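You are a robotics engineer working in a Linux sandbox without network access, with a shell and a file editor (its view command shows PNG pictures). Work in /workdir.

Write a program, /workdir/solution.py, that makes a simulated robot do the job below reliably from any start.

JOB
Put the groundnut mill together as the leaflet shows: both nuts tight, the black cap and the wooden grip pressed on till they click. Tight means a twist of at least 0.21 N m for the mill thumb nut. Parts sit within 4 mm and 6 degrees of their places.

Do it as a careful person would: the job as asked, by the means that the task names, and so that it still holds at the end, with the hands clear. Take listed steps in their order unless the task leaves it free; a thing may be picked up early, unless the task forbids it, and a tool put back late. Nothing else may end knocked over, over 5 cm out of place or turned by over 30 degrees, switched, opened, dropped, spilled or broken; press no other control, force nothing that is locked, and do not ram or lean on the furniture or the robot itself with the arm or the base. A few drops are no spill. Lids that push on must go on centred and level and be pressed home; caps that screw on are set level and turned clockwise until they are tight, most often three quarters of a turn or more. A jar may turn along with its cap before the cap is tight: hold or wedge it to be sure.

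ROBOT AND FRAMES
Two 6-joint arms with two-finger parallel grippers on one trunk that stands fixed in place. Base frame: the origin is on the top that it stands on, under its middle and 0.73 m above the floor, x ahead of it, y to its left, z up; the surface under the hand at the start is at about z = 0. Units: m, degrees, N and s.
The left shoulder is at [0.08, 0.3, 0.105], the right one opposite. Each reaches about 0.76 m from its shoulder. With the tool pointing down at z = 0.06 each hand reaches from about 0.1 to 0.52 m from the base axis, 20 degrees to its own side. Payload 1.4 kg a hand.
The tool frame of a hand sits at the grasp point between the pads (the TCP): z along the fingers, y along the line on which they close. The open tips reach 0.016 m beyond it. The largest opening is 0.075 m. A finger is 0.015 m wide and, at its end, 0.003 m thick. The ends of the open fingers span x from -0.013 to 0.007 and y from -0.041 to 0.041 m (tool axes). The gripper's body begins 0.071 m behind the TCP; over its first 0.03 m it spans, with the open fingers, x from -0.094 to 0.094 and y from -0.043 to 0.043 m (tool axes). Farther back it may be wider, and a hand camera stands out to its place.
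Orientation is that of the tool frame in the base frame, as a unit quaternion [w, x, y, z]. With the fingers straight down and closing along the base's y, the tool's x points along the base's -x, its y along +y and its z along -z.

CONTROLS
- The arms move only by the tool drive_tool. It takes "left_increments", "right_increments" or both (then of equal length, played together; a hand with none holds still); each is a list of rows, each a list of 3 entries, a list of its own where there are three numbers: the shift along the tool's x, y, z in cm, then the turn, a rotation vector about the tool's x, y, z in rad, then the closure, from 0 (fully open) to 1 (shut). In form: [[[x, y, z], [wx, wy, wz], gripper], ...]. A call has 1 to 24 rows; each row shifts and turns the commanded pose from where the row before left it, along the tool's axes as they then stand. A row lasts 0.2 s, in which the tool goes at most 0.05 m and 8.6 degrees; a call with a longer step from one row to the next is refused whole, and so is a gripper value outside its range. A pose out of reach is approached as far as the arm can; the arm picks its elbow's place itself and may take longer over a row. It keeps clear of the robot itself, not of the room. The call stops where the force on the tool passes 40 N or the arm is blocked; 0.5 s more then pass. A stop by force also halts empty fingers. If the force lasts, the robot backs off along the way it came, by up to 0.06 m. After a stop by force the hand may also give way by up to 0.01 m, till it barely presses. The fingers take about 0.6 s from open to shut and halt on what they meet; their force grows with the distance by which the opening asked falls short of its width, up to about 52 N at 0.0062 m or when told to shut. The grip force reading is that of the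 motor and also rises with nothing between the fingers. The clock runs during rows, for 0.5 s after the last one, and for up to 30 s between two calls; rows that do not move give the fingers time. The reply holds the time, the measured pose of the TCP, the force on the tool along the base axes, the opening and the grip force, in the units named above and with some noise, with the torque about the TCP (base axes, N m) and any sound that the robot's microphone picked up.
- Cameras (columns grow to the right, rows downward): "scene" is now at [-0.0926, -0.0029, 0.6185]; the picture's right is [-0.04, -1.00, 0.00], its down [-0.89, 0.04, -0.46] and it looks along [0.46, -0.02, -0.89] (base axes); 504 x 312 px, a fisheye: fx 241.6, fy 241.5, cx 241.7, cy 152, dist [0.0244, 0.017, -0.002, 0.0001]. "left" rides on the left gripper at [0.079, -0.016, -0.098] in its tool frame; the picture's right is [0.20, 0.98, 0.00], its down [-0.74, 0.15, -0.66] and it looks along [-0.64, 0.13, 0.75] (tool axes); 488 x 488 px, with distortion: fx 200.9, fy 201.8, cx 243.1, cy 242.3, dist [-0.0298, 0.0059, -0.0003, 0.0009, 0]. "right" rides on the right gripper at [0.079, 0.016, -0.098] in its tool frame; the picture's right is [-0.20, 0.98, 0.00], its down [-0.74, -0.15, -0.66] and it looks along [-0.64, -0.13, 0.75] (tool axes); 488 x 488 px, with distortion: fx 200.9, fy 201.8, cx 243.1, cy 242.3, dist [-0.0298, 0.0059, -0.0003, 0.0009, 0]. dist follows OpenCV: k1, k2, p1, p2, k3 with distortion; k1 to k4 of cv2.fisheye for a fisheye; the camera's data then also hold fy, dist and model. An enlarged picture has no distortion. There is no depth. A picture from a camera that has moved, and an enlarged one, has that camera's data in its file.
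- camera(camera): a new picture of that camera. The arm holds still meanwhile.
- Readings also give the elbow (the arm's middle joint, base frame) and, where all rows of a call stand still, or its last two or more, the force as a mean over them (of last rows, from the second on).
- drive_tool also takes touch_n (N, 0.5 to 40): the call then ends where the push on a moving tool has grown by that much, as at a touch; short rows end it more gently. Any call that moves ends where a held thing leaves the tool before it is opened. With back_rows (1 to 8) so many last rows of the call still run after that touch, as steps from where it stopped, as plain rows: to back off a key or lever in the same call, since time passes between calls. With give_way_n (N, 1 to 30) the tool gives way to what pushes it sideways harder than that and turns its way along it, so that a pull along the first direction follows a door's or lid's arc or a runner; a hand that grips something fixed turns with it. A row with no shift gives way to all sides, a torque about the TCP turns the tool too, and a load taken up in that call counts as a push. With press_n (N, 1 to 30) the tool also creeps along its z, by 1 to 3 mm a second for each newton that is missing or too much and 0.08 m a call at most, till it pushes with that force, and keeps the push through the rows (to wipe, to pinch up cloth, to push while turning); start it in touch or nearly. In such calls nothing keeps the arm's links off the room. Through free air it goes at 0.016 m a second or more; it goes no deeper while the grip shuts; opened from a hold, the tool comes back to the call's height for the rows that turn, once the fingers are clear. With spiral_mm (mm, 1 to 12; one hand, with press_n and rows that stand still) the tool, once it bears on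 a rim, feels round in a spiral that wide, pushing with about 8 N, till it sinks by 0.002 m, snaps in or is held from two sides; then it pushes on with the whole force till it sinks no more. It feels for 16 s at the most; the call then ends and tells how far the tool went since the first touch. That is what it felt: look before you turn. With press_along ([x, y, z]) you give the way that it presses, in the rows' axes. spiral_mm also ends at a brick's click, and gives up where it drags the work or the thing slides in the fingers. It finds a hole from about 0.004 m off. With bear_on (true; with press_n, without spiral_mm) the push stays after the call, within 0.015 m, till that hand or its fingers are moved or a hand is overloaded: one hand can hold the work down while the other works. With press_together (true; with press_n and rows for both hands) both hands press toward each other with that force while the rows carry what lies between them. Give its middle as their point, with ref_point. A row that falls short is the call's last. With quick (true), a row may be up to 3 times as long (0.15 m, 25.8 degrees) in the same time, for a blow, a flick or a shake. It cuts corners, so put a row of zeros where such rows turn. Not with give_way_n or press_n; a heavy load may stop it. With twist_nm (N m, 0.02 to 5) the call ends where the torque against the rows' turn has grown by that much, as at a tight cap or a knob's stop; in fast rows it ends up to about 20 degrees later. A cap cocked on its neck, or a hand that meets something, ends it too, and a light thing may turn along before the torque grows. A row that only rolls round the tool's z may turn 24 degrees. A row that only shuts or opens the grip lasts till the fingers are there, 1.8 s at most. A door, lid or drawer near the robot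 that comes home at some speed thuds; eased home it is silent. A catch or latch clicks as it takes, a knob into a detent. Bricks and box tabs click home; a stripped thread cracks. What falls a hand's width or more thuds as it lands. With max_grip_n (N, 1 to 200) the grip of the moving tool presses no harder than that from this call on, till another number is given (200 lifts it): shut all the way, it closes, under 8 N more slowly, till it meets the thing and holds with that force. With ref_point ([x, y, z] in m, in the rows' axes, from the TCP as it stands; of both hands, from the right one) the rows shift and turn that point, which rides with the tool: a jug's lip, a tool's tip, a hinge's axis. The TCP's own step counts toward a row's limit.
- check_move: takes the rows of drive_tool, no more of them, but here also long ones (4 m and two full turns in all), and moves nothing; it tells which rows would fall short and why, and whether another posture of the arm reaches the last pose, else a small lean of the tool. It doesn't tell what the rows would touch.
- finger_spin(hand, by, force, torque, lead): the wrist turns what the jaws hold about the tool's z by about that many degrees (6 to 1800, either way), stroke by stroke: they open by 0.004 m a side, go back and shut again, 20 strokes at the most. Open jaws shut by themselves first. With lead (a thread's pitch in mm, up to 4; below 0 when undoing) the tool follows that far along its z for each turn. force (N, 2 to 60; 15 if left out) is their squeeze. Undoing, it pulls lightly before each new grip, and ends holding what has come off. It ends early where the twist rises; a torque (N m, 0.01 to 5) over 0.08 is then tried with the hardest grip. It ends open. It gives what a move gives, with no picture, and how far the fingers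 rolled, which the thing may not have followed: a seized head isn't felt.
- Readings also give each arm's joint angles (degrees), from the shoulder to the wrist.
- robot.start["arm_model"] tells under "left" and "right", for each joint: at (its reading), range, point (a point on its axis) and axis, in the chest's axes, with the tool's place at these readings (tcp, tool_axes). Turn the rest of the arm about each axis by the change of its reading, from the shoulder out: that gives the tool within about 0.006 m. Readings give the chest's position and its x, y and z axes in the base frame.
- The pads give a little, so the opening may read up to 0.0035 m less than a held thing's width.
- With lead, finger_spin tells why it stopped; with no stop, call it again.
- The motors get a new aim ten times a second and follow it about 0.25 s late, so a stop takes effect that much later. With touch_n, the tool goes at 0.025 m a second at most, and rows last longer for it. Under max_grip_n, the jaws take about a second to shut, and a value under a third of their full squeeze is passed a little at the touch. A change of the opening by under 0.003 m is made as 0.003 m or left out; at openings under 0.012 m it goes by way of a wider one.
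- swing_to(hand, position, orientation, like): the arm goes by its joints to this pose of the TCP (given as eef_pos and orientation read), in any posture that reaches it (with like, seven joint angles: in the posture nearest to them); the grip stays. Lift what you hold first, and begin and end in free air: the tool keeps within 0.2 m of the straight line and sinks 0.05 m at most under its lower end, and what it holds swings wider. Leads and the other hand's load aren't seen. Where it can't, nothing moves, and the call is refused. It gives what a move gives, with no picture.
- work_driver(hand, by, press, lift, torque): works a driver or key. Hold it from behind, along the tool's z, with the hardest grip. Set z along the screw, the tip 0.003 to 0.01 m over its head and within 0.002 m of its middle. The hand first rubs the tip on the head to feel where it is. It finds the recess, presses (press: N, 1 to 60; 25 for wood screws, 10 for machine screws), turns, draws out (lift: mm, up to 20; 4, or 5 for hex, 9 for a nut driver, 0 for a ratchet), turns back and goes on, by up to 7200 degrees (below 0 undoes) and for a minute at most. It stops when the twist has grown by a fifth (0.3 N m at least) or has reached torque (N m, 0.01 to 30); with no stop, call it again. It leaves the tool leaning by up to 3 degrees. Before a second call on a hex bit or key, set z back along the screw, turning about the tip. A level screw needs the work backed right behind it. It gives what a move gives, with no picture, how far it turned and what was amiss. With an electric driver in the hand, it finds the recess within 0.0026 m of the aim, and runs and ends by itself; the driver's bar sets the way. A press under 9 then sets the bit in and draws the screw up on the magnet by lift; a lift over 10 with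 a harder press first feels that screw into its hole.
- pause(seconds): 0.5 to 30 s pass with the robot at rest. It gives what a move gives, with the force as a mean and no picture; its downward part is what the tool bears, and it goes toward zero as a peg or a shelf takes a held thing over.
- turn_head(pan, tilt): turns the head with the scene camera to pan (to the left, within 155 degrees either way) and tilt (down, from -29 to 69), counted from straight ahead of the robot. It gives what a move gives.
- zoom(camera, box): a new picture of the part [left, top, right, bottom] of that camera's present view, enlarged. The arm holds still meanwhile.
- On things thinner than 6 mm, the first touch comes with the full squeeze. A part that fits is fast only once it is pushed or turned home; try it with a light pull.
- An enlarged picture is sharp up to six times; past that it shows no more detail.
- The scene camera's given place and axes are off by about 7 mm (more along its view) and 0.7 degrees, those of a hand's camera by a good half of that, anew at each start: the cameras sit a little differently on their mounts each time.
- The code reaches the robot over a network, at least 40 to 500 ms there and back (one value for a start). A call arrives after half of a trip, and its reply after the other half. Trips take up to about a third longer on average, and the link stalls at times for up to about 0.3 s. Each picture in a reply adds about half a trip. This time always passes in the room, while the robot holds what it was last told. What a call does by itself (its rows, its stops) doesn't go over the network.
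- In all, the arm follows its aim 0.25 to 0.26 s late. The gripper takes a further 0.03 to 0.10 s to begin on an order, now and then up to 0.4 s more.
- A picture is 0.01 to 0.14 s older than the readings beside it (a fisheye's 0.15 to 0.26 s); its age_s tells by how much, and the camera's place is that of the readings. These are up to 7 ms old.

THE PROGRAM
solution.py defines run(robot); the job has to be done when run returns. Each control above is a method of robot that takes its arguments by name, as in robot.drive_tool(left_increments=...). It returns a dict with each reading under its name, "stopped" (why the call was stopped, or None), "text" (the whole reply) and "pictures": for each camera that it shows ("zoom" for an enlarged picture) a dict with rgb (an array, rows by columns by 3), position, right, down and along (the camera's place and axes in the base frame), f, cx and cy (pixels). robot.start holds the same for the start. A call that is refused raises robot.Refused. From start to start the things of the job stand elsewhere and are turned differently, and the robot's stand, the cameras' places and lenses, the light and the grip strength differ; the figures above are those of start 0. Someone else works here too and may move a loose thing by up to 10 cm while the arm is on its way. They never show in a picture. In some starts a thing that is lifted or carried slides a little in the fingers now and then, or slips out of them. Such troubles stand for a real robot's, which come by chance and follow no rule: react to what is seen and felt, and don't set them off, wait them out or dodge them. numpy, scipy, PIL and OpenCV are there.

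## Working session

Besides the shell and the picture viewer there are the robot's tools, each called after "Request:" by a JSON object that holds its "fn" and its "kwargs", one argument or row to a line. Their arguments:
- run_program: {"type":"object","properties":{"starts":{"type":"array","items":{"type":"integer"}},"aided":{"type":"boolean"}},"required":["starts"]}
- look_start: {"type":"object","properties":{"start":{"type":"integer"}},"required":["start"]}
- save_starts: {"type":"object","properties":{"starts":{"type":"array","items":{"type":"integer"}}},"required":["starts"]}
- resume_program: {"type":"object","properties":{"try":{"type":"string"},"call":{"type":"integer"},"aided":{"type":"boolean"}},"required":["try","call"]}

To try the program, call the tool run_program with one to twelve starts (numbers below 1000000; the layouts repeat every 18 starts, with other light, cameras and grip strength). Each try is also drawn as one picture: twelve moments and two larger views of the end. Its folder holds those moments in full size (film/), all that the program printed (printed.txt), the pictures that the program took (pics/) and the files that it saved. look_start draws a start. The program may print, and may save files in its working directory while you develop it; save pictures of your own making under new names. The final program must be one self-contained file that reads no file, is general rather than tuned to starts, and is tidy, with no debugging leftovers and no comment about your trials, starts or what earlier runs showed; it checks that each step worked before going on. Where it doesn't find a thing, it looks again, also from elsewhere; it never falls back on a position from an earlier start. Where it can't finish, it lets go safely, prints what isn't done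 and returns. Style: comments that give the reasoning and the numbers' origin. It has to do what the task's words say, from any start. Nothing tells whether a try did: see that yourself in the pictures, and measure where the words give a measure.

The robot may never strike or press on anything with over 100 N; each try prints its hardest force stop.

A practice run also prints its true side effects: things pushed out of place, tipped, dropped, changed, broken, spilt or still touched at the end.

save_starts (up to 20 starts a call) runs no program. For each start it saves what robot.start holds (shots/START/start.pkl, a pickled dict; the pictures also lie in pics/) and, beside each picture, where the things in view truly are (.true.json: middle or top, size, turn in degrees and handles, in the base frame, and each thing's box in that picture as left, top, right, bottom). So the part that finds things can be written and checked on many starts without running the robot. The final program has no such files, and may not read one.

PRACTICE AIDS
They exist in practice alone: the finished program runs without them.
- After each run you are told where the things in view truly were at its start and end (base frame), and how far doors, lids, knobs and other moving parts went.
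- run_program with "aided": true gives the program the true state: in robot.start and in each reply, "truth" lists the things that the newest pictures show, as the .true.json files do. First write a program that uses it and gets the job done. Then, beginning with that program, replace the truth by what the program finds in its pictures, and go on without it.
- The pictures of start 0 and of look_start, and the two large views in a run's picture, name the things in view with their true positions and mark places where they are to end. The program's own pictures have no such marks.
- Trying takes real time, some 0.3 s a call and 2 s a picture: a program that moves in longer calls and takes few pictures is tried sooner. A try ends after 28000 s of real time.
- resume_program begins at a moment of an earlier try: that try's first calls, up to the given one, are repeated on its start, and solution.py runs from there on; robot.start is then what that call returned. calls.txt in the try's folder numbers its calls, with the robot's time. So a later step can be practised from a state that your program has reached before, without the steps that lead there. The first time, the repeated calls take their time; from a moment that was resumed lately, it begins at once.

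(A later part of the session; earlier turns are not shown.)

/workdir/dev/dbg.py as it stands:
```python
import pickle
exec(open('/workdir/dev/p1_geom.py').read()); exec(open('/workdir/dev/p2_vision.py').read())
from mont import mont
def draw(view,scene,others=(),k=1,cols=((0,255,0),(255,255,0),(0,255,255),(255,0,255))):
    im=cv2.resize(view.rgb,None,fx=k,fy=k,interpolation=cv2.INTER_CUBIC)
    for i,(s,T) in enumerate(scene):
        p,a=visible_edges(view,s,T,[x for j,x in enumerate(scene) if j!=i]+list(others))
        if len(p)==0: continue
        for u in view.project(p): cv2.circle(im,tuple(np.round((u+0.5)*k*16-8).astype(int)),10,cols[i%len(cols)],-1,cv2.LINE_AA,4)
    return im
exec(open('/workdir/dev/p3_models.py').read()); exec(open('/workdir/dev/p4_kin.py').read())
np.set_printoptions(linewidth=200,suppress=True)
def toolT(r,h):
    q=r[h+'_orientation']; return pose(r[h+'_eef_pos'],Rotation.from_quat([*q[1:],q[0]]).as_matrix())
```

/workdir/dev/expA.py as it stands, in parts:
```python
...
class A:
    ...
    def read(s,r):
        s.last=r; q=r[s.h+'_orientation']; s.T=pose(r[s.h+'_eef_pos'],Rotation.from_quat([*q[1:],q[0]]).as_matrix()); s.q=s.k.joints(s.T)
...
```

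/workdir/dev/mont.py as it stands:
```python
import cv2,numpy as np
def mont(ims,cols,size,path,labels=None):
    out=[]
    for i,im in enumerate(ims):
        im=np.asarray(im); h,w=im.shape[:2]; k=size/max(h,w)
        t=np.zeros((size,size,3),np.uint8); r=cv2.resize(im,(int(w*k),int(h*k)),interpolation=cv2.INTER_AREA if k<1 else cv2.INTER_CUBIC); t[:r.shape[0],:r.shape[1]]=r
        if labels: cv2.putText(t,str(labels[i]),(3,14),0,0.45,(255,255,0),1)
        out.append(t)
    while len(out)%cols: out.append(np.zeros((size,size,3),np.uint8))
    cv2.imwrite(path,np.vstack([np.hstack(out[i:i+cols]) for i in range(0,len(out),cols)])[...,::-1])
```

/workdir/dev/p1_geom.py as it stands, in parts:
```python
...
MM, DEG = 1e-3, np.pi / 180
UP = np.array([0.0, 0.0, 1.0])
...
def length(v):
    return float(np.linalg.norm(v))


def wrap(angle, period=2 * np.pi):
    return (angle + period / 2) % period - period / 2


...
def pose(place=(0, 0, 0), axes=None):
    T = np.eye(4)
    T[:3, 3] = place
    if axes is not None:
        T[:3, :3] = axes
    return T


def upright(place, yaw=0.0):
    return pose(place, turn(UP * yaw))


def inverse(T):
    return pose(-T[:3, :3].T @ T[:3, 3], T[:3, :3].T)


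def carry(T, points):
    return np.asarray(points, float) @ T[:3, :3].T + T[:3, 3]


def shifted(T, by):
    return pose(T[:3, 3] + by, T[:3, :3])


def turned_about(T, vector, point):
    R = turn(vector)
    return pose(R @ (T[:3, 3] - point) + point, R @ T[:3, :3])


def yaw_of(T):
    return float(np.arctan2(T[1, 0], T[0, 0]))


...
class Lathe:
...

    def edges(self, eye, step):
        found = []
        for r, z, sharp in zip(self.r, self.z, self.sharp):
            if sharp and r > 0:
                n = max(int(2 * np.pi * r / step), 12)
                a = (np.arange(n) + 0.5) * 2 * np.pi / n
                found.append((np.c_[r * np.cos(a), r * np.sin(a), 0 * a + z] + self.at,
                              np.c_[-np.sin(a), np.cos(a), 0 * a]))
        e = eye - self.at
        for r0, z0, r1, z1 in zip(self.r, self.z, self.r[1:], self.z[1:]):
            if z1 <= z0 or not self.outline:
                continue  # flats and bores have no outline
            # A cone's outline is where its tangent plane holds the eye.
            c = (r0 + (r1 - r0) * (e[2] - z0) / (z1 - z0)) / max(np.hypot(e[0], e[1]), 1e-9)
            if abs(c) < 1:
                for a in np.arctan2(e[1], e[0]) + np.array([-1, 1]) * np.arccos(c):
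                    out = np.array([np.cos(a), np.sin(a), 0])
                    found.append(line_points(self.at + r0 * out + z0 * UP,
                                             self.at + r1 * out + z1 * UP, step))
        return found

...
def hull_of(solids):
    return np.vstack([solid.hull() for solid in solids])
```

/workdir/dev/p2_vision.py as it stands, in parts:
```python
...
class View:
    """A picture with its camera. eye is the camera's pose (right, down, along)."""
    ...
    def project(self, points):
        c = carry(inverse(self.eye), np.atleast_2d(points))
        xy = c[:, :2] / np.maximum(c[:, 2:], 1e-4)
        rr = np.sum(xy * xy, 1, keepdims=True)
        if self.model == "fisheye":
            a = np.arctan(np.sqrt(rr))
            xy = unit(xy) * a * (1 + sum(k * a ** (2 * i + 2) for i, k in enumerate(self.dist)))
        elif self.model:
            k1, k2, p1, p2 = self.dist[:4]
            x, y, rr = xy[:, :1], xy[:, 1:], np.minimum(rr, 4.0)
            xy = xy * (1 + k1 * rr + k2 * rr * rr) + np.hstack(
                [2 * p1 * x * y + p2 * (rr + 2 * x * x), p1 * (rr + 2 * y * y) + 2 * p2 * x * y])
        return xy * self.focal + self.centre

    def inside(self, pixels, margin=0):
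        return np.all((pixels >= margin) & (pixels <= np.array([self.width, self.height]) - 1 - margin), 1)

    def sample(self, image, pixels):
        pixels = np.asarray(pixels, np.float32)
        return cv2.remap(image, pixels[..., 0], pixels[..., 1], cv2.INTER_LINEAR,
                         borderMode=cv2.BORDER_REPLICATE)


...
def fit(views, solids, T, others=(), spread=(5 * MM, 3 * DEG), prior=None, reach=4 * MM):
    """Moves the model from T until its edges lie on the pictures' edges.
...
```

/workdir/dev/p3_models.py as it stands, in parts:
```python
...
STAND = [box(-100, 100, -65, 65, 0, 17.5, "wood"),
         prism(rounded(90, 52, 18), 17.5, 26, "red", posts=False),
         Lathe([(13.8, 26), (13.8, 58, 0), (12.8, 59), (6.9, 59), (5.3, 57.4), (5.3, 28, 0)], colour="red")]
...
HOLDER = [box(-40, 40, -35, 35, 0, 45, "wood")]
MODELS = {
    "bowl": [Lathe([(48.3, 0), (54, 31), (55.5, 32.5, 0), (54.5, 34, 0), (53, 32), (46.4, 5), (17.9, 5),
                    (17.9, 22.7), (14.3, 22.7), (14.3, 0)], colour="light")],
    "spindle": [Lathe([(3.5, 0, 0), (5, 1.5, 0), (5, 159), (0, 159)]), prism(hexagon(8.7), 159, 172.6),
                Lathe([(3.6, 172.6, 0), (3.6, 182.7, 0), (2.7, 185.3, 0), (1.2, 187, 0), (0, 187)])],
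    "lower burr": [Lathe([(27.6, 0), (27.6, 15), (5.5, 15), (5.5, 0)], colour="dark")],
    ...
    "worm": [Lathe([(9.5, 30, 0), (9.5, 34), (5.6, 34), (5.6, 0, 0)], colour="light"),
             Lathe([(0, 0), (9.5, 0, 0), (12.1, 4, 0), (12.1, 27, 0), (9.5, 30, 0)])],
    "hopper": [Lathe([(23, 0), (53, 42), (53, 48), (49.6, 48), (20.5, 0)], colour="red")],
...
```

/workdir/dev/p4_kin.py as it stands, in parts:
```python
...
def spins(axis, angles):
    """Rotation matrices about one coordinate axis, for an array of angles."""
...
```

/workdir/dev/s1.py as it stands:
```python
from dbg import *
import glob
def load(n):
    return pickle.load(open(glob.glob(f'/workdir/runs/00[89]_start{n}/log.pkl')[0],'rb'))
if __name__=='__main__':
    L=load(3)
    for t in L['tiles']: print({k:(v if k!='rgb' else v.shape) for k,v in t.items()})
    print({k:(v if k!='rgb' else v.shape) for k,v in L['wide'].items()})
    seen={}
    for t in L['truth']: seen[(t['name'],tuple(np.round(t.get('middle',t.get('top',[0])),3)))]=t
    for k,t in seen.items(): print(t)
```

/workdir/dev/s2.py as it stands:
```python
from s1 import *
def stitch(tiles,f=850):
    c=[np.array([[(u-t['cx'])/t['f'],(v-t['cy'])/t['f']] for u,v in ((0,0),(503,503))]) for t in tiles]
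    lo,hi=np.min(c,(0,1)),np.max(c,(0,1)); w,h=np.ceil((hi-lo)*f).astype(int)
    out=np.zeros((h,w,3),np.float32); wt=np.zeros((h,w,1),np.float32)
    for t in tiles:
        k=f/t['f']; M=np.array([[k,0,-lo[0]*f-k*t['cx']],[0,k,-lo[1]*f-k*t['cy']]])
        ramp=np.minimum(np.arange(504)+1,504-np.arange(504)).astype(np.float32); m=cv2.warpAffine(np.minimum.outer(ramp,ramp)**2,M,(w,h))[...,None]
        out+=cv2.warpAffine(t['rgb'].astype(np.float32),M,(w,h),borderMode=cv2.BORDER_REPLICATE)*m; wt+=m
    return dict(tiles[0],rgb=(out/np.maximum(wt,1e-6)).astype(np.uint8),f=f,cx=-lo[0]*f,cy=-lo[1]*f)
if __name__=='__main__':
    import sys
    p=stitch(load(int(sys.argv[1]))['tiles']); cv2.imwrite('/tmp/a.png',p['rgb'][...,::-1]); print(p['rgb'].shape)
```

View /tmp/a.png

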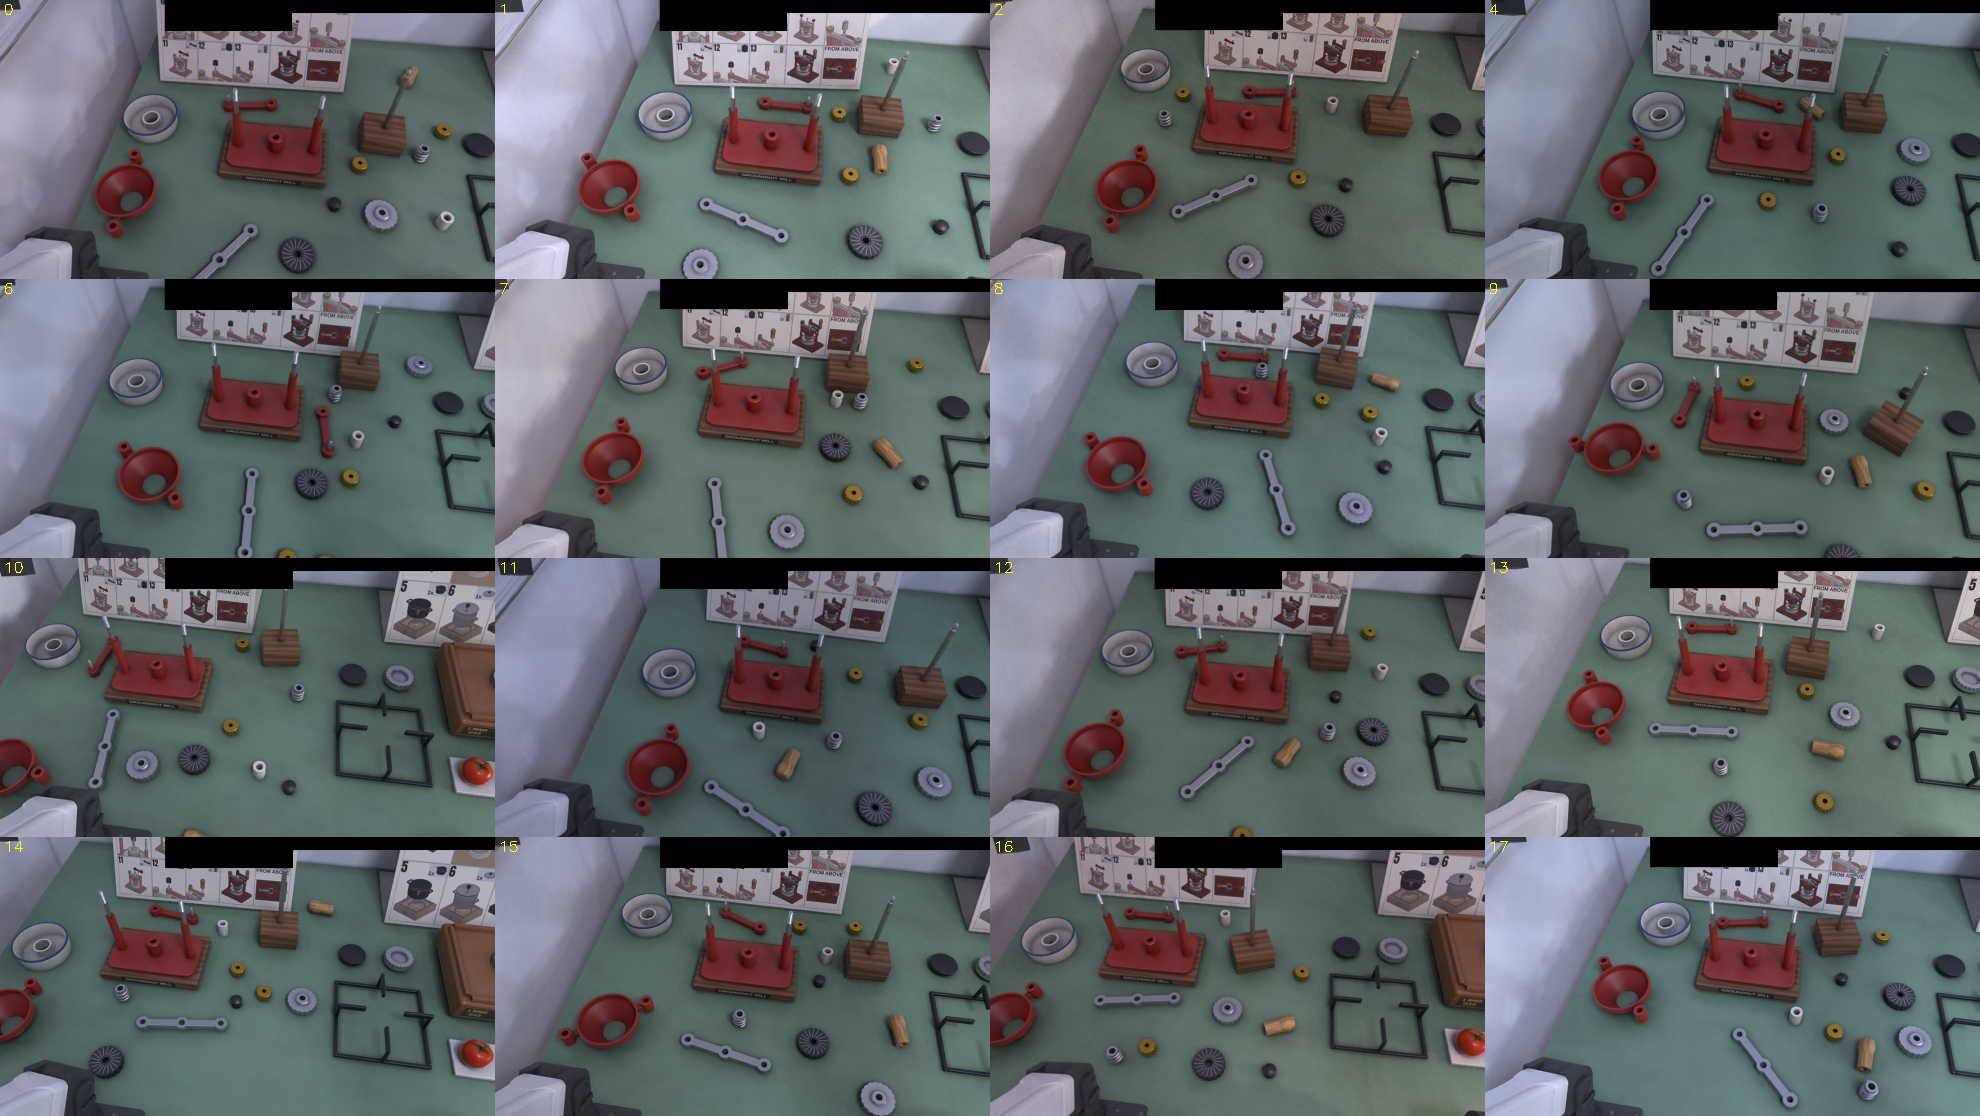

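```bash
cd /workdir/dev; cat > s4.py <<'EOF'
from s2 import *
NAMES={'paste bowl':'bowl','mill spindle':'spindle','lower burr':'lower burr','upper burr':'upper burr','feed worm':'worm','mill hopper':'hopper','bridge bar':'bridge','spacer collar':'collar','mill crank':'crank','mill thumb nut':'nut','spindle cap':'cap','crank grip':'grip','spindle holder':'holder','mill stand':'stand'}
ALL=[0,1,2,3,4,6,7,8,9,10,11,12,13,14,15,16,17]
def truths(n):
    import json
    L=load(n); seen={}
    T=list(L['truth'])
    for f in glob.glob(f'/workdir/shots/{n}/pics/*.true.json'):
        j=json.load(open(f)); T+= j if isinstance(j,list) else j.get('things',[])
    for t in T:
        if 'centre' in t: seen[(t['name'],tuple(np.round(t['centre'],2)))]=t
    return list(seen.values())
if __name__=='__main__':
    for n in ALL:
        T=truths(n); names=[NAMES[t['name']] for t in T if t['name'] in NAMES]
        print(n,len(names),'missing',[k for k in NAMES.values() if k not in names], names.count('nut'))
    import json; print(open(glob.glob(f'/workdir/shots/3/pics/*.true.json')[0]).read()[:400])
EOF
python s4.py; ls ../runs/008_start3 ../runs/008_start3/pics; cat ../runs/008_start3/calls.txt
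```

```text
0 14 missing ['stand'] 2
1 14 missing ['stand'] 2
2 14 missing ['stand'] 2
3 13 missing ['holder', 'stand'] 2
4 14 missing ['stand'] 2
6 13 missing ['holder', 'stand'] 2
7 13 missing ['holder', 'stand'] 2
8 13 missing ['holder', 'stand'] 2
9 14 missing ['stand'] 2
10 14 missing ['holder'] 2
11 14 missing ['stand'] 2
12 13 missing ['holder', 'stand'] 2
13 13 missing ['holder', 'stand'] 2
14 14 missing ['holder'] 2
15 14 missing ['stand'] 2
16 14 missing ['holder'] 2
17 13 missing ['holder', 'stand'] 2
{"time_s": 0.0, "things": [{"name": "paste bowl", "centre": [0.472, 0.343, 0.017], "size": [0.112, 0.109, 0.034], "yaw": -78.0, "tilt": 0, "foot_top_z": [0.0, 0.034], "box": [160, 39, 192, 69]}, {"name": "mill spindle", "centre": [0.49, -0.079, 0.1], "size": [0.01, 0.01, 0.187], "yaw": -95.0, "tilt": 0, "foot_top_z": [0.006, 0.193], "box": [295, 20, 311, 58]}, {"name": "lower burr", "centre": [0.3
../runs/008_start3:
calls.txt
film
film.png
log.pkl
pics
printed.txt
solution.py

../runs/008_start3/pics:
000_left.json
000_left.png
000_right.json
000_right.png
000_scene.json
000_scene.png
003_zoom.json
003_zoom.png
007_zoom.json
007_zoom.png
009_scene.json
009_scene.png
010_zoom.json
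010_zoom.png
011_zoom.json
011_zoom.png
012_zoom.json
012_zoom.png
013_zoom.json
013_zoom.png
014_zoom.json
014_zoom.png
015_zoom.json
015_zoom.png
1 2.2 s drive_tool
2 4.5 s drive_tool
3 4.6 s zoom
4 6.8 s drive_tool
5 9.2 s drive_tool
6 9.2 s zoom
7 10.4 s turn_head
8 10.5 s camera
9 10.6 s zoom
10 10.7 s zoom
11 10.7 s zoom
12 10.8 s zoom
13 10.9 s zoom
14 11.0 s zoom
```

```bash
cd /workdir/dev; cat > s5.py <<'EOF'
from s4 import *
import matplotlib; matplotlib.use('Agg'); import matplotlib.pyplot as plt
EOF
python s5.py 2>&1 | tail -1; cat > s5.py <<'EOF'
from s4 import *
st={}
for n in ALL:
    v=View(stitch(load(n)['tiles'])); lg=cv2.GaussianBlur(v.log,(0,0),0.7)
    r,g,b=lg.transpose(2,0,1); green=(g-np.maximum(r,b)>0.06)&(g>3.6)
    ref=np.median(lg[green],0); print(n,np.exp(ref).round(0)-12,green.mean().round(2))
    x=(lg-ref); f=np.dstack([x[...,0]-x[...,1],x[...,2]-x[...,1],x[...,1]])
    s=f[cv2.erode(green.astype(np.uint8),np.ones((5,5)))>0]; st.setdefault('table',[]).append(s[::400])
    for t in truths(n):
        k=NAMES.get(t['name'],t['name'])
        if k in('spindle','stand','leaflet'): continue
        c=np.array(t['centre']); rad={'bowl':.04,'hopper':.04,'holder':.025,'lower burr':.02,'upper burr':.02,'little burner cap':.02,'burner crown':.02}.get(k,.005)
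        u=v.project(c+np.random.default_rng(0).uniform(-1,1,(60,3))*[rad,rad,0]*0.8)
        if v.inside(u).all(): st.setdefault(k,[]).append(v.sample(f,u[None])[0])
for k,s in st.items():
    s=np.vstack(s); print(k.ljust(20),*[np.percentile(s[:,i],[5,25,50,75,95] if k!='table' else [0.2,5,50,95,99.8]).round(2) for i in range(3)])
EOF
python s5.py
```

```text
ModuleNotFoundError: No module named 'matplotlib'
0 [61. 70. 62.] 0.0
1 [111. 134. 124.] 0.04
2 [84. 96. 86.] 0.39
3 [81. 98. 86.] 0.4
4 [74. 94. 87.] 0.02
6 [59. 70. 60.] 0.0
7 [ 95. 113. 105.] 0.17
8 [61. 74. 67.] 0.0
9 [ 83. 102.  94.] 0.33
10 [72. 88. 82.] 0.02
11 [43. 50. 41.] 0.0
12 [83. 99. 92.] 0.13
13 [ 99. 119. 109.] 0.38
14 [49. 61. 49.] 0.0
15 [73. 91. 84.] 0.02
16 [101. 114. 104.] 0.14
17 [55. 64. 54.] 0.0
table                [-0.05 -0.03  0.    0.04  0.07] [-0.09 -0.05 -0.    0.03  0.05] [-0.65 -0.22  0.01  0.19  0.3 ]
bowl                 [0.08 0.15 0.18 0.2  0.21] [0.09 0.11 0.14 0.2  0.27] [-0.4  -0.1   0.06  0.3   0.61]
lower burr           [-0.02  0.12  0.16  0.18  0.2 ] [0.09 0.21 0.23 0.27 0.37] [-1.18 -0.6  -0.4  -0.19  0.16]
upper burr           [-0.02  0.1   0.15  0.17  0.18] [0.08 0.19 0.21 0.25 0.34] [-0.7  -0.02  0.12  0.34  0.67]
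worm                 [-0.03  0.07  0.12  0.15  0.17] [0.02 0.16 0.18 0.22 0.32] [-0.57 -0.26 -0.01  0.21  0.46]
hopper               [0.01 0.68 0.96 1.08 1.17] [0.02 0.08 0.12 0.16 0.23] [-1.24 -1.02 -0.77 -0.42  0.06]
bridge               [-0.07  0.04  0.11  0.15  0.17] [0.05 0.14 0.19 0.24 0.34] [-0.81 -0.37  0.04  0.16  0.59]
collar               [-0.06  0.12  0.16  0.19  0.21] [0.   0.08 0.12 0.15 0.24] [-0.57 -0.18  0.25  0.46  0.8 ]
crank                [-0.07  0.02  0.35  0.87  0.97] [-0.    0.03  0.08  0.13  0.22] [-0.84 -0.68 -0.24 -0.05  0.42]
nut                  [-0.07  0.21  0.34  0.39  0.42] [-0.91 -0.68 -0.6  -0.48  0.15] [-0.8  -0.5  -0.13  0.18  0.44]
cap                  [-0.08  0.01  0.1   0.17  0.19] [-0.01  0.04  0.16  0.23  0.34] [-1.24 -0.72 -0.47 -0.2   0.36]
grip                 [-0.04  0.34  0.39  0.41  0.42] [-0.26 -0.2  -0.17 -0.08  0.16] [-0.42 -0.24  0.01  0.25  0.56]
little burner cap    [-0.02  0.1   0.15  0.17  0.19] [0.05 0.2  0.22 0.26 0.36] [-1.05 -0.77 -0.69 -0.38 -0.12]
holder               [0.36 0.41 0.43 0.45 0.46] [-0.13 -0.09 -0.06 -0.03  0.06] [-0.71 -0.48 -0.4  -0.22  0.16]
burner crown         [-0.04  0.07  0.15  0.18  0.19] [0.05 0.16 0.21 0.24 0.34] [-0.58 -0.19  0.06  0.23  0.48]
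square pan support   [-0.09 -0.05 -0.01  0.01  0.02] [-0.04 -0.    0.01  0.09  0.2 ] [-0.09  0.09  0.18  0.47  0.61]
one-ring cooker      [0.19 0.25 0.4  0.48 0.49] [-0.1  -0.09  0.09  0.24  0.31] [-0.49 -0.44 -0.3   0.33  0.7 ]
```

```bash
cd /workdir/dev; sed -i 's/green=(g-np.maximum(r,b)>0.06)&(g>3.6)/green=(g-r>0.07)\&(g-(r+b)\/2>0.04)\&(g>3.6)/' s5.py; python s5.py; cat > s6.py <<'EOF'
from s4 import *
ims=[]
for n in (0,2,11,16):
    v=View(stitch(load(n)['tiles'])); lg=cv2.GaussianBlur(v.log,(0,0),0.7)
    r,g,b=lg.transpose(2,0,1); green=(g-r>0.07)&(g-(r+b)/2>0.04)&(g>3.6)
    x=lg-np.median(lg[green],0); a,bb,l=x[...,0]-x[...,1],x[...,2]-x[...,1],x[...,1]
    cl=np.where(a>0.6,1,np.where((bb<-0.38)&(a>0.12),2,np.where((a>0.29)&(bb<0.08),3,np.where((0.7*a+0.3*bb<0.085),0,np.where(l<-0.35,4,5)))))
    pal=np.array([[0,120,0],[255,0,0],[255,255,0],[160,100,40],[0,0,0],[255,255,255]],np.uint8)
    ims.append(cv2.resize(pal[cl][:700,300:1500],(960,560),interpolation=cv2.INTER_AREA))
cv2.imwrite('/tmp/a.png',np.vstack([np.hstack(ims[i:i+2]) for i in (0,2)])[...,::-1])
EOF
python s6.py
```

```text
0 [84. 99. 96.] 0.38
1 [110. 132. 126.] 0.39
2 [84. 96. 86.] 0.39
3 [81. 97. 85.] 0.41
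4 [79. 99. 94.] 0.39
6 [ 82. 102.  99.] 0.41
7 [ 95. 113. 106.] 0.41
8 [ 89. 110. 107.] 0.41
9 [ 82. 101.  93.] 0.4
10 [ 85. 104. 100.] 0.44
11 [71. 90. 90.] 0.38
12 [83. 99. 93.] 0.41
13 [ 99. 118. 109.] 0.42
14 [ 84. 105. 101.] 0.45
15 [ 83. 102.  97.] 0.41
16 [ 86. 100.  94.] 0.43
17 [ 94. 118. 118.] 0.41
table                [-0.04 -0.02  0.    0.03  0.06] [-0.08 -0.02 -0.    0.02  0.05] [-0.75 -0.26  0.01  0.17  0.29]
bowl                 [0.11 0.18 0.19 0.2  0.2 ] [0.08 0.1  0.11 0.12 0.13] [-0.51 -0.17 -0.02  0.07  0.25]
lower burr           [0.01 0.16 0.18 0.19 0.19] [0.02 0.19 0.21 0.22 0.24] [-1.4  -0.65 -0.52 -0.37 -0.21]
upper burr           [-0.    0.15  0.16  0.17  0.18] [0.03 0.18 0.19 0.19 0.21] [-0.8  -0.1   0.06  0.13  0.22]
worm                 [0.02 0.1  0.14 0.16 0.18] [0.01 0.12 0.16 0.17 0.19] [-0.57 -0.35 -0.18 -0.02  0.25]
hopper               [0.04 0.7  0.97 1.1  1.18] [0.01 0.05 0.08 0.1  0.14] [-1.26 -1.13 -0.96 -0.58 -0.28]
bridge               [-0.    0.05  0.14  0.17  0.17] [0.01 0.09 0.17 0.19 0.22] [-0.99 -0.51 -0.03  0.11  0.16]
collar               [0.01 0.13 0.19 0.2  0.21] [0.   0.06 0.08 0.1  0.11] [-0.59 -0.21  0.06  0.26  0.45]
crank                [0.   0.02 0.36 0.9  0.97] [-0.02 -0.01  0.02  0.08  0.12] [-0.84 -0.75 -0.38 -0.16 -0.09]
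nut                  [0.   0.22 0.38 0.4  0.42] [-0.94 -0.7  -0.67 -0.53  0.01] [-0.92 -0.56 -0.21 -0.08 -0.02]
cap                  [-0.01  0.01  0.11  0.18  0.19] [-0.01  0.01  0.12  0.19  0.2 ] [-1.26 -0.82 -0.67 -0.33 -0.06]
grip                 [0.04 0.38 0.4  0.41 0.43] [-0.27 -0.23 -0.2  -0.17  0.03] [-0.55 -0.3  -0.02  0.07  0.13]
little burner cap    [-0.01  0.14  0.17  0.17  0.19] [0.01 0.18 0.2  0.21 0.23] [-1.09 -0.78 -0.74 -0.71 -0.29]
holder               [0.42 0.43 0.44 0.44 0.46] [-0.15 -0.11 -0.09 -0.07 -0.06] [-0.75 -0.53 -0.45 -0.39 -0.31]
burner crown         [0.01 0.09 0.17 0.18 0.19] [0.01 0.12 0.18 0.2  0.22] [-0.59 -0.31 -0.03  0.06  0.14]
square pan support   [-0.02 -0.01 -0.    0.    0.02] [-0.04 -0.01 -0.01 -0.    0.06] [-0.57  0.09  0.11  0.14  0.21]
one-ring cooker      [0.21 0.26 0.41 0.51 0.52] [-0.14 -0.12  0.05  0.13  0.16] [-0.51 -0.37 -0.32  0.03  0.22]
```

View /tmp/a.png

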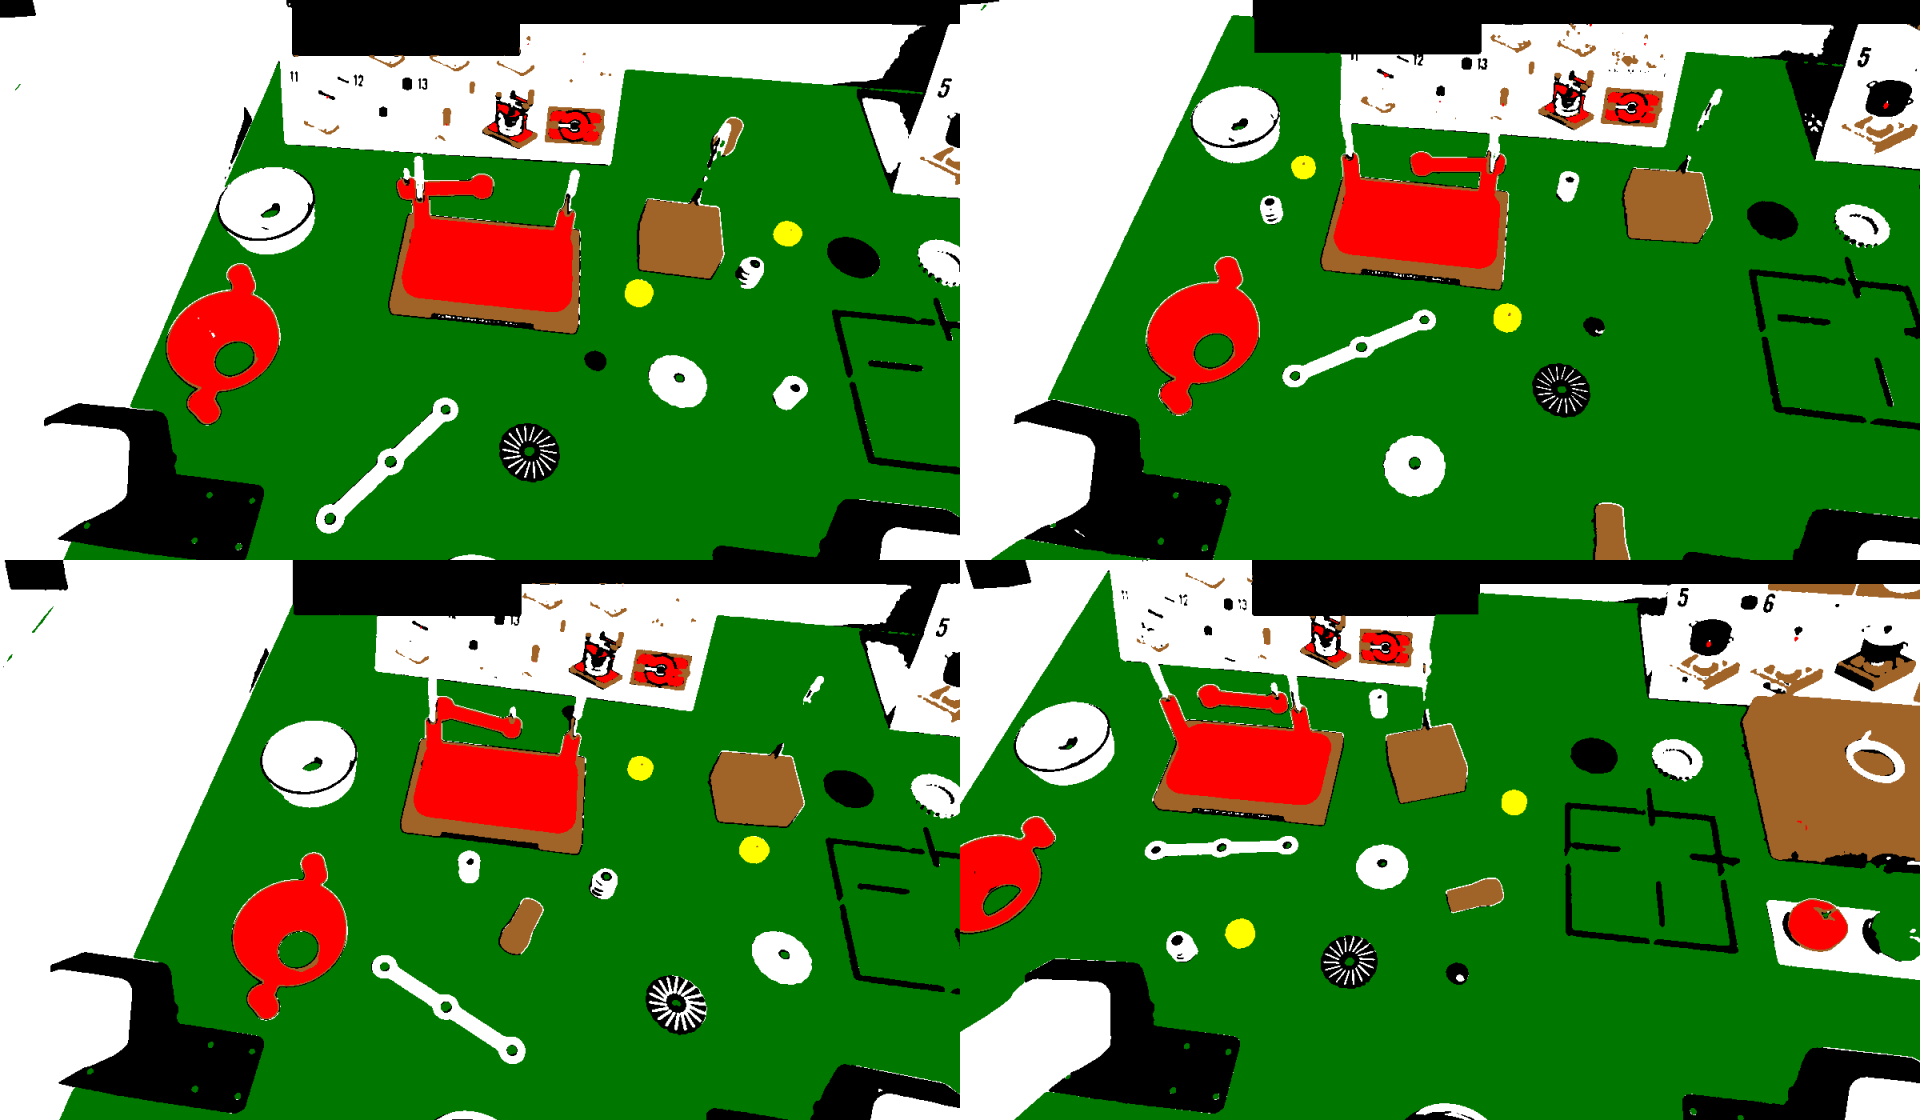

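```bash
cd /workdir/dev; python - <<'EOF'
import re
s=open('p1_geom.py').read()
s=s.replace('''    def edges(self, eye, step):
        found = []
        for r, z, sharp in''','''    def skin(self, step):
        rings = []
        for r0, z0, r1, z1 in zip(self.r, self.z, self.r[1:], self.z[1:]):
            for share in np.linspace(0, 1, int(np.hypot(r1 - r0, z1 - z0) / step) + 2):
                r, z = r0 + share * (r1 - r0), z0 + share * (z1 - z0)
                a = np.linspace(0, 2 * np.pi, int(2 * np.pi * r / step) + 3)[1:]
                rings.append(np.c_[r * np.cos(a), r * np.sin(a), 0 * a + z])
        return np.vstack(rings) + self.at

    def edges(self, eye, step):
        found = []
        for r, z, sharp in''')
s=s.replace('''    def edges(self, eye, step):
        if not self.drawn:''','''    def skin(self, step):
        middle = self.top.mean(0)
        rings = []
        for a, b in ((self.bottom, self.top), (self.top, 0 * self.top + middle)):
            count = int(np.linalg.norm(b - a, axis=1).max() / step) + 2
            rings += [a + share * (b - a) for share in np.linspace(0, 1, count)]
        return np.vstack([np.linspace(p, q, int(length(q - p) / step) + 2)
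                          for ring in rings for p, q in zip(ring, np.roll(ring, 1, 0))])

    def edges(self, eye, step):
        if not self.drawn:''')
s=s.rstrip()+'''


def skin_of(solids, step):
    """Points on the solids' surfaces, about one to a cube of side `step`."""
    points = np.vstack([solid.skin(step) for solid in solids])
    return points[np.unique(np.round(points / (0.7 * step)), axis=0, return_index=True)[1]]
'''
open('p1_geom.py','w').write(s)
s=open('p2_vision.py').read()
s=s.replace('''        c = carry(inverse(self.eye), np.atleast_2d(points))
        xy = c[:, :2] / np.maximum(c[:, 2:], 1e-4)
        rr = np.sum(xy * xy, 1, keepdims=True)
''','''        c = carry(inverse(self.eye), np.atleast_2d(points))
        xy = c[..., :2] / np.maximum(c[..., 2:], 1e-3)
        rr = np.sum(xy * xy, -1, keepdims=True) if self.model else None
''')
s=s.replace('''        return np.all((pixels >= margin) & (pixels <= np.array([self.width, self.height]) - 1 - margin), 1)
''','''        return np.all((pixels >= margin) & (pixels <= np.array([self.width, self.height]) - 1 - margin), -1)

    def pick(self, image, pixels, beyond):
        """The image's values at the nearest pixels; `beyond` outside of it."""
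        column = np.clip(pixels[..., 0] + 0.5, 0, self.width - 1).astype(int)
        row = np.clip(pixels[..., 1] + 0.5, 0, self.height - 1).astype(int)
        return np.where(self.inside(pixels), image[row, column], beyond)
''')
open('p2_vision.py','w').write(s)
EOF
cat > p5_find.py <<'EOF'


# ----------------------------------------------------------------------------
# Finding things on the table by colour, outline and edges.
# ----------------------------------------------------------------------------
def stitched(tiles, focal=850.0):
    """One picture from enlarged pictures that a camera took without moving."""
    ends = [(np.array([[0, 0], t["rgb"].shape[1::-1]]) - [t["cx"], t["cy"]]) / t["f"] for t in tiles]
    low, high = np.min(ends, (0, 1)), np.max(ends, (0, 1))
    size = tuple(int(n) for n in (high - low) * focal)
    total, weight = 0, 1e-6
    for tile in tiles:
        k = focal / tile["f"]
        warp = np.c_[np.eye(2) * k, -low * focal - k * np.array([tile["cx"], tile["cy"]])]
        ramps = [np.minimum(np.arange(n) + 1, n - np.arange(n)) for n in tile["rgb"].shape[:2]]
        share = cv2.warpAffine(np.minimum.outer(*ramps).astype(np.float32) ** 2, warp, size)[..., None]
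        total += share * cv2.warpAffine(tile["rgb"], warp, size, borderMode=cv2.BORDER_REPLICATE)
        weight += share
    return dict(tiles[0], rgb=(total / weight).astype(np.uint8), f=focal, cx=-low[0] * focal, cy=-low[1] * focal)


class Colours:
    """Sorts a view's pixels by their colour against the green table's, which
    cancels the camera's cast and the light. warm is log(red / green), cool is
    log(blue / green) and bright is log(green), each less the table's."""

    def __init__(self, view):
        log = cv2.GaussianBlur(view.log, (0, 0), 0.7)
        r, g, b = log.transpose(2, 0, 1)
        green = (g - r > 0.07) & (2 * g - r - b > 0.08) & (g > 3.6)
        r, g, b = (log - (np.median(log[green], 0) if green.any() else 0)).transpose(2, 0, 1)
        self.warm, self.cool, self.bright = r - g, b - g, g
        self.blank = view.rgb.max(2) == 0
        # Measured (warm, cool): table within 0.06 of nought, greys (0.17, 0.1 to 0.2),
        # wood (0.42, -0.1 to -0.25), brass (0.38, -0.67), red paint (0.9, 0.1).
        red = self.warm > 0.6
        gold = ~red & (self.cool < -0.38) & (self.warm > 0.12)
        wood = ~red & ~gold & (self.warm > 0.29) & (self.cool < 0.03)
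        self.table = ~gold & (0.7 * self.warm + 0.3 * self.cool < 0.085)
        self.masks = {"red": red, "gold": gold, "wood": wood,
                      "grey": ~(red | gold | wood | self.table | self.blank)}


def silhouette(view, scene, grown=0):
    """The pixels that the scene's solids cover, widened by `grown` pixels."""
    mask = np.zeros((view.height, view.width), np.uint8)
    for solids, T in scene:
        for solid in solids:
            points = carry(T, solid.hull())
            if np.max((points - view.eye[:3, 3]) @ view.eye[:3, 2]) > 0.01:
                cv2.fillConvexPoly(mask, cv2.convexHull(np.round(view.project(points)).astype(np.int32)), 1)
    return cv2.dilate(mask, np.ones((2 * grown + 1,) * 2, np.uint8)) > 0


def outline_match(view, image, kind, poses):
    """For each pose, the image's mean within the part's outline less that just
    outside it. For an image that is 1 on the part's colour, a true pose gives about 1."""
    angles = np.arange(16) * np.pi / 8
    ways = np.c_[np.cos(angles), np.sin(angles)]
    scores = []
    for some in np.array_split(poses, len(poses) // 4000 + 1):
        pixels = view.project(kind.patch @ some[:, :3, :3].transpose(0, 2, 1) + some[:, None, :3, 3])
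        margin = 4 * MM * view.focal[0] / np.linalg.norm(some[:, :3, 3] - view.eye[:3, 3], axis=1)
        rim = np.take_along_axis(pixels, np.argmax(pixels @ ways.T, 1)[..., None], 1)
        scores.append(view.pick(image, pixels, 0.5).mean(1)
                      - view.pick(image, rim + ways * margin[:, None, None], 0.5).mean(1))
    return np.concatenate(scores)


def grid(low, high, step):
    x, y = np.meshgrid(*[np.arange(a, b + step / 2, step) for a, b in zip(low[:2], high[:2])])
    return np.c_[x.ravel(), y.ravel(), 0 * x.ravel()]


def search(view, colours, kind, rest, low, high, known, yaws=None):
    """Looks for a part that rests on the table in the pose `rest`, at any turn,
    with its middle between the corners low and high. `known` is the scene of
    things already placed. Returns (score, pose) for the likely spots, best first."""
    image = colours.masks[kind.colour].astype(np.float32)
    image[silhouette(view, known, 1) | colours.blank] = 0.5
    middle = carry(rest, kind.middle)
    if yaws is None:
        period = kind.period if rest[2, 2] ** 2 > 0.9 else 2 * np.pi
        yaws = np.arange(0, period + 1e-6, min(7 * MM / kind.size, 15 * DEG))
    spots = grid(low, high, max(kind.size / 14, 3 * MM)) + middle[2] * UP
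    # Only spots near a rim of the right colour can hold the part.
    span = int(kind.size * view.focal[0] / length(spots.mean(0) - view.eye[:3, 3])) | 1
    share = view.pick(cv2.blur((image > 0.7).astype(np.float32), (span, span)), view.project(spots), 0)
    spots = spots[(share > 0.1) & (view.pick(cv2.dilate(colours.table.astype(np.uint8), np.ones((3 * span,) * 2)),
                                             view.project(spots), 0) > 0)]
    if kind.period != np.pi or kind.solid:
        spots = spots[view.pick(image, view.project(spots), 0) > 0.2] if kind.solid else spots
    if len(spots) == 0:
        return []
    poses = np.tile([upright((0, 0, 0), yaw) @ shifted(rest, -middle) for yaw in yaws], (len(spots), 1, 1, 1))
    poses[..., :3, 3] += spots[:, None]
    scores = outline_match(view, image, kind, poses.reshape(-1, 4, 4)).reshape(len(spots), -1)
    found = []
    while len(found) < 6 and scores.max() > 0.3:
        i, j = np.unravel_index(np.argmax(scores), scores.shape)
        # A fit begun from the opposite turn tells the ends of a nearly even part apart.
        starts = [poses[i, j]]
        if len(yaws) > 1 and yaws[-1] - yaws[0] > 4:
            starts.append(turned_about(poses[i, j], np.pi * UP, spots[i]))
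        found.append(max((judged(view, colours, image, kind, T, known) for T in starts), key=lambda f: f[0]))
        scores[np.linalg.norm(spots - spots[i], axis=1) < kind.size] = 0
    return sorted(found, key=lambda f: -f[0])


def judged(view, colours, image, kind, T, known):
    """Fits the part's edges from T. The score adds outline and edges, each up to
    1, and takes off for a grey of the wrong shade."""
    spread = ([6 * MM, 6 * MM, 0.3 * MM], [0.2 * DEG, 0.2 * DEG, 8 * DEG])
    T, support, _ = fit([view], kind.solids, T, known, spread, reach=3 * MM)
    score = outline_match(view, image, kind, T[None])[0] + support
    if kind.shade is not None:
        pixels = view.project(carry(T, kind.patch))
        pixels = pixels[view.pick(image, pixels, 0) > 0.7]
        if len(pixels):
            cool, bright = (np.percentile(view.pick(i, pixels, 0), 60) for i in (colours.cool, colours.bright))
            score -= max(abs(cool - kind.shade[0]) - 0.03, 0) * 6 + max(abs(bright - kind.shade[1]) - 0.25, 0) * 2
    return float(score), T
EOF
cat >> p3_models.py <<'EOF'


class Kind:
    """A sort of part. period is the turn about its axis after which it looks the
    same (0 for a round part); shade is a grey's (cool, bright), see Colours."""

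    def __init__(self, name, solids, colour, period=0.0, shade=None, solid=True):
        self.name, self.solids, self.colour = name, solids, colour
        self.period, self.shade, self.solid = period, shade, solid
        hull = hull_of(solids)
        self.middle = (hull.min(0) + hull.max(0)) / 2
        self.size = float(np.max(hull.max(0) - self.middle))
        self.skin = skin_of(solids, 4 * MM)
        painted = [s for s in solids if s.colour == colour or (s.colour and colour == "grey")]
        self.patch = skin_of(painted, self.size / 3.5) if painted else None


KINDS = {k.name: k for k in [
    Kind("stand", STAND, "red", np.pi), Kind("holder", HOLDER, "wood", np.pi),
    Kind("bowl", MODELS["bowl"], "grey", shade=(0.11, 0.0), solid=False),
    Kind("spindle", MODELS["spindle"], "grey"),
    Kind("lower burr", MODELS["lower burr"], "grey", shade=(0.2, -0.5), solid=False),
    Kind("upper burr", MODELS["upper burr"], "grey", shade=(0.19, 0.05), solid=False),
    Kind("worm", MODELS["worm"], "grey", shade=(0.17, -0.1)),
    Kind("hopper", MODELS["hopper"], "red", np.pi, solid=False),
    Kind("bridge", MODELS["bridge"], "grey", np.pi, shade=(0.19, 0.05)),
    Kind("nut", MODELS["nut"], "gold"),
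    Kind("collar", MODELS["collar"], "grey", shade=(0.09, 0.2)),
    Kind("crank", MODELS["crank"], "red", 2 * np.pi),
    Kind("cap", MODELS["cap"], "grey", shade=(0.19, -0.75)),
    Kind("grip", MODELS["grip"], "wood")]}
EOF
sed -i 's/Lathe(\[(0, 0), (9.5, 0, 0), (12.1, 4, 0), (12.1, 27, 0), (9.5, 30, 0)\])\]/Lathe([(0, 0), (9.5, 0, 0), (12.1, 4, 0), (12.1, 27, 0), (9.5, 30, 0)], colour="light")]/' p3_models.py
cat >> dbg.py <<'EOF'
exec(open('/workdir/dev/p5_find.py').read())
EOF
cat > s7.py <<'EOF'
from s4 import *
import time,sys
LYING=pose((0,0,11.8*MM),spins(1,np.array(86.7*DEG)))
def run(n,verbose=True):
    v=View(stitched(load(n)['tiles'])); C=Colours(v); TR=truths(n)
    lo,hi=(0.04,-0.45),(0.68,0.62)
    t0=time.time()
    f=search(v,C,KINDS['stand'],np.eye(4),lo,hi,[]); S=f[0][1]
    T,sup,cov=fit([v],STAND,S,[],(8*MM,1*DEG))
    L=upright([*T[:2,3],0],yaw_of(T)); v.eye=L@inverse(T)@v.eye; S=L
    print(n,'stand',np.round([x[0] for x in f],2),S[:3,3].round(3),round(yaw_of(S)/DEG,1),'z',round(T[2,3]*1000,1),round(sup,2),'t',round(time.time()-t0,1))
    known=[(STAND,S)]; out={}
    for name in ['holder','bowl','hopper','crank','bridge','nut','grip','upper burr','lower burr','collar','worm','cap']:
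        k=KINDS[name]; t0=time.time()
        f=search(v,C,k,LYING if name=='grip' else np.eye(4),lo,hi,known)
        tr=[t for t in TR if NAMES.get(t['name'])==name] or [t for t in TR if t['name']=='mill spindle']
        s=''
        for sc,T in f[:2 if name=='nut' else 1]:
            c=carry(T,k.middle); e=min((c[:2]-t['centre'][:2] for t in tr),key=length); known.append((k.solids,T))
            s+=f" err {np.round(e*1000,1)}"+(f" dyaw {wrap(yaw_of(T)-tr[0]['yaw']*DEG,k.period or 2*np.pi)/DEG:.1f}" if k.period or name=='grip' else '')
            out.setdefault(name,[]).append((sc,length(e),T))
        out[name+'2']=f[2 if name=='nut' else 1][0] if len(f)>(2 if name=='nut' else 1) else 0
        if verbose: print('  ',name.ljust(11),np.round([x[0] for x in f],2),s,'t',round(time.time()-t0,1))
    return out,S,v,known
if __name__=='__main__':
    for n in sys.argv[1:]: run(int(n))
EOF
python s7.py 3 11
```

```text
3 stand [0.99 0.66 0.46 0.44] [0.4   0.111 0.   ] 81.7 z 10.7 0.35 t 0.5
   holder      [1.09 0.89 0.76 0.58 0.55]  err [-0.9 -5.8] dyaw 82.1 t 0.6
   bowl        [ 1.6   0.65  0.44  0.42  0.03 -0.78]  err [ -3.7 -15.2] t 0.5
   hopper      [1.24 0.44 0.24]  err [  1.5 -14.1] dyaw -0.3 t 0.5
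   crank       [1.21 0.58 0.38]  err [-6.2 -7.7] dyaw -0.0 t 0.2
   bridge      [ 1.07  0.7   0.64  0.52 -0.04 -0.23]  err [ 5.9 -9.1] dyaw -1.1 t 1.3
   nut         [1.52 1.47]  err [ 1.  -2.2] err [-9.5 -0.1] t 0.1
   grip        [1.32 0.86 0.58 0.49]  err [-4.7 -0.8] dyaw -179.9 t 0.4
   upper burr  [ 1.28  1.1   0.32  0.28  0.03 -0.35]  err [ 7.4 -6.9] t 0.5
   lower burr  [ 1.12  0.84  0.72  0.39 -0.53 -0.58]  err [ 4.2 -5.8] t 0.4
   collar      [ 1.59  0.9   0.13 -0.16 -1.43 -1.57]  err [-0.2 -4.2] t 0.4
   worm        [ 1.66  0.66  0.57  0.29 -0.33 -0.41]  err [ 5.1 -8.6] t 0.5
   cap         [ 1.28 -0.38 -0.42 -0.68 -0.83 -0.94]  err [-1.  -2.1] t 0.4
11 stand [1.18 0.59 0.08] [0.411 0.02  0.   ] 95.4 z -5.1 0.38 t 0.4
   holder      [1.05 0.67 0.6  0.47 0.35]  err [12.4 -0.9] dyaw 86.3 t 0.5
   bowl        [ 1.43  0.53  0.35  0.29 -0.46 -0.61]  err [ 8.6 -0.2] t 0.5
   hopper      [1.47 0.47 0.43 0.43 0.34]  err [9.  4.5] dyaw -1.2 t 0.6
   crank       [1.2  0.65 0.56 0.43 0.43]  err [ 6.8 -2.2] dyaw -0.3 t 0.3
   bridge      [ 1.49  0.54  0.43  0.3  -0.06 -0.22]  err [7.8 3.6] dyaw -0.8 t 1.3
   nut         [1.58 1.56 0.72]  err [ 6.  -2.4] err [ 7.5 -1.7] t 0.1
   grip        [1.72 0.84 0.73 0.64 0.33]  err [9.2 1.9] dyaw 178.3 t 0.4
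   upper burr  [1.44 1.01 0.28 0.17 0.15 0.06]  err [ 5.1 -1.1] t 0.4
   lower burr  [ 1.44  1.23  0.39 -0.81 -0.98 -1.01]  err [5.2 1.1] t 0.3
   collar      [ 1.68  1.12  0.7   0.65 -1.17 -1.23]  err [8.2 2.4] t 0.4
   worm        [ 1.71  0.13  0.06  0.04  0.01 -0.06]  err [7.7 0.3] t 0.4
   cap         [ 0.67  0.53 -1.18 -1.22 -1.25 -1.47]  err [ -53.1 -321.9] t 0.3
```

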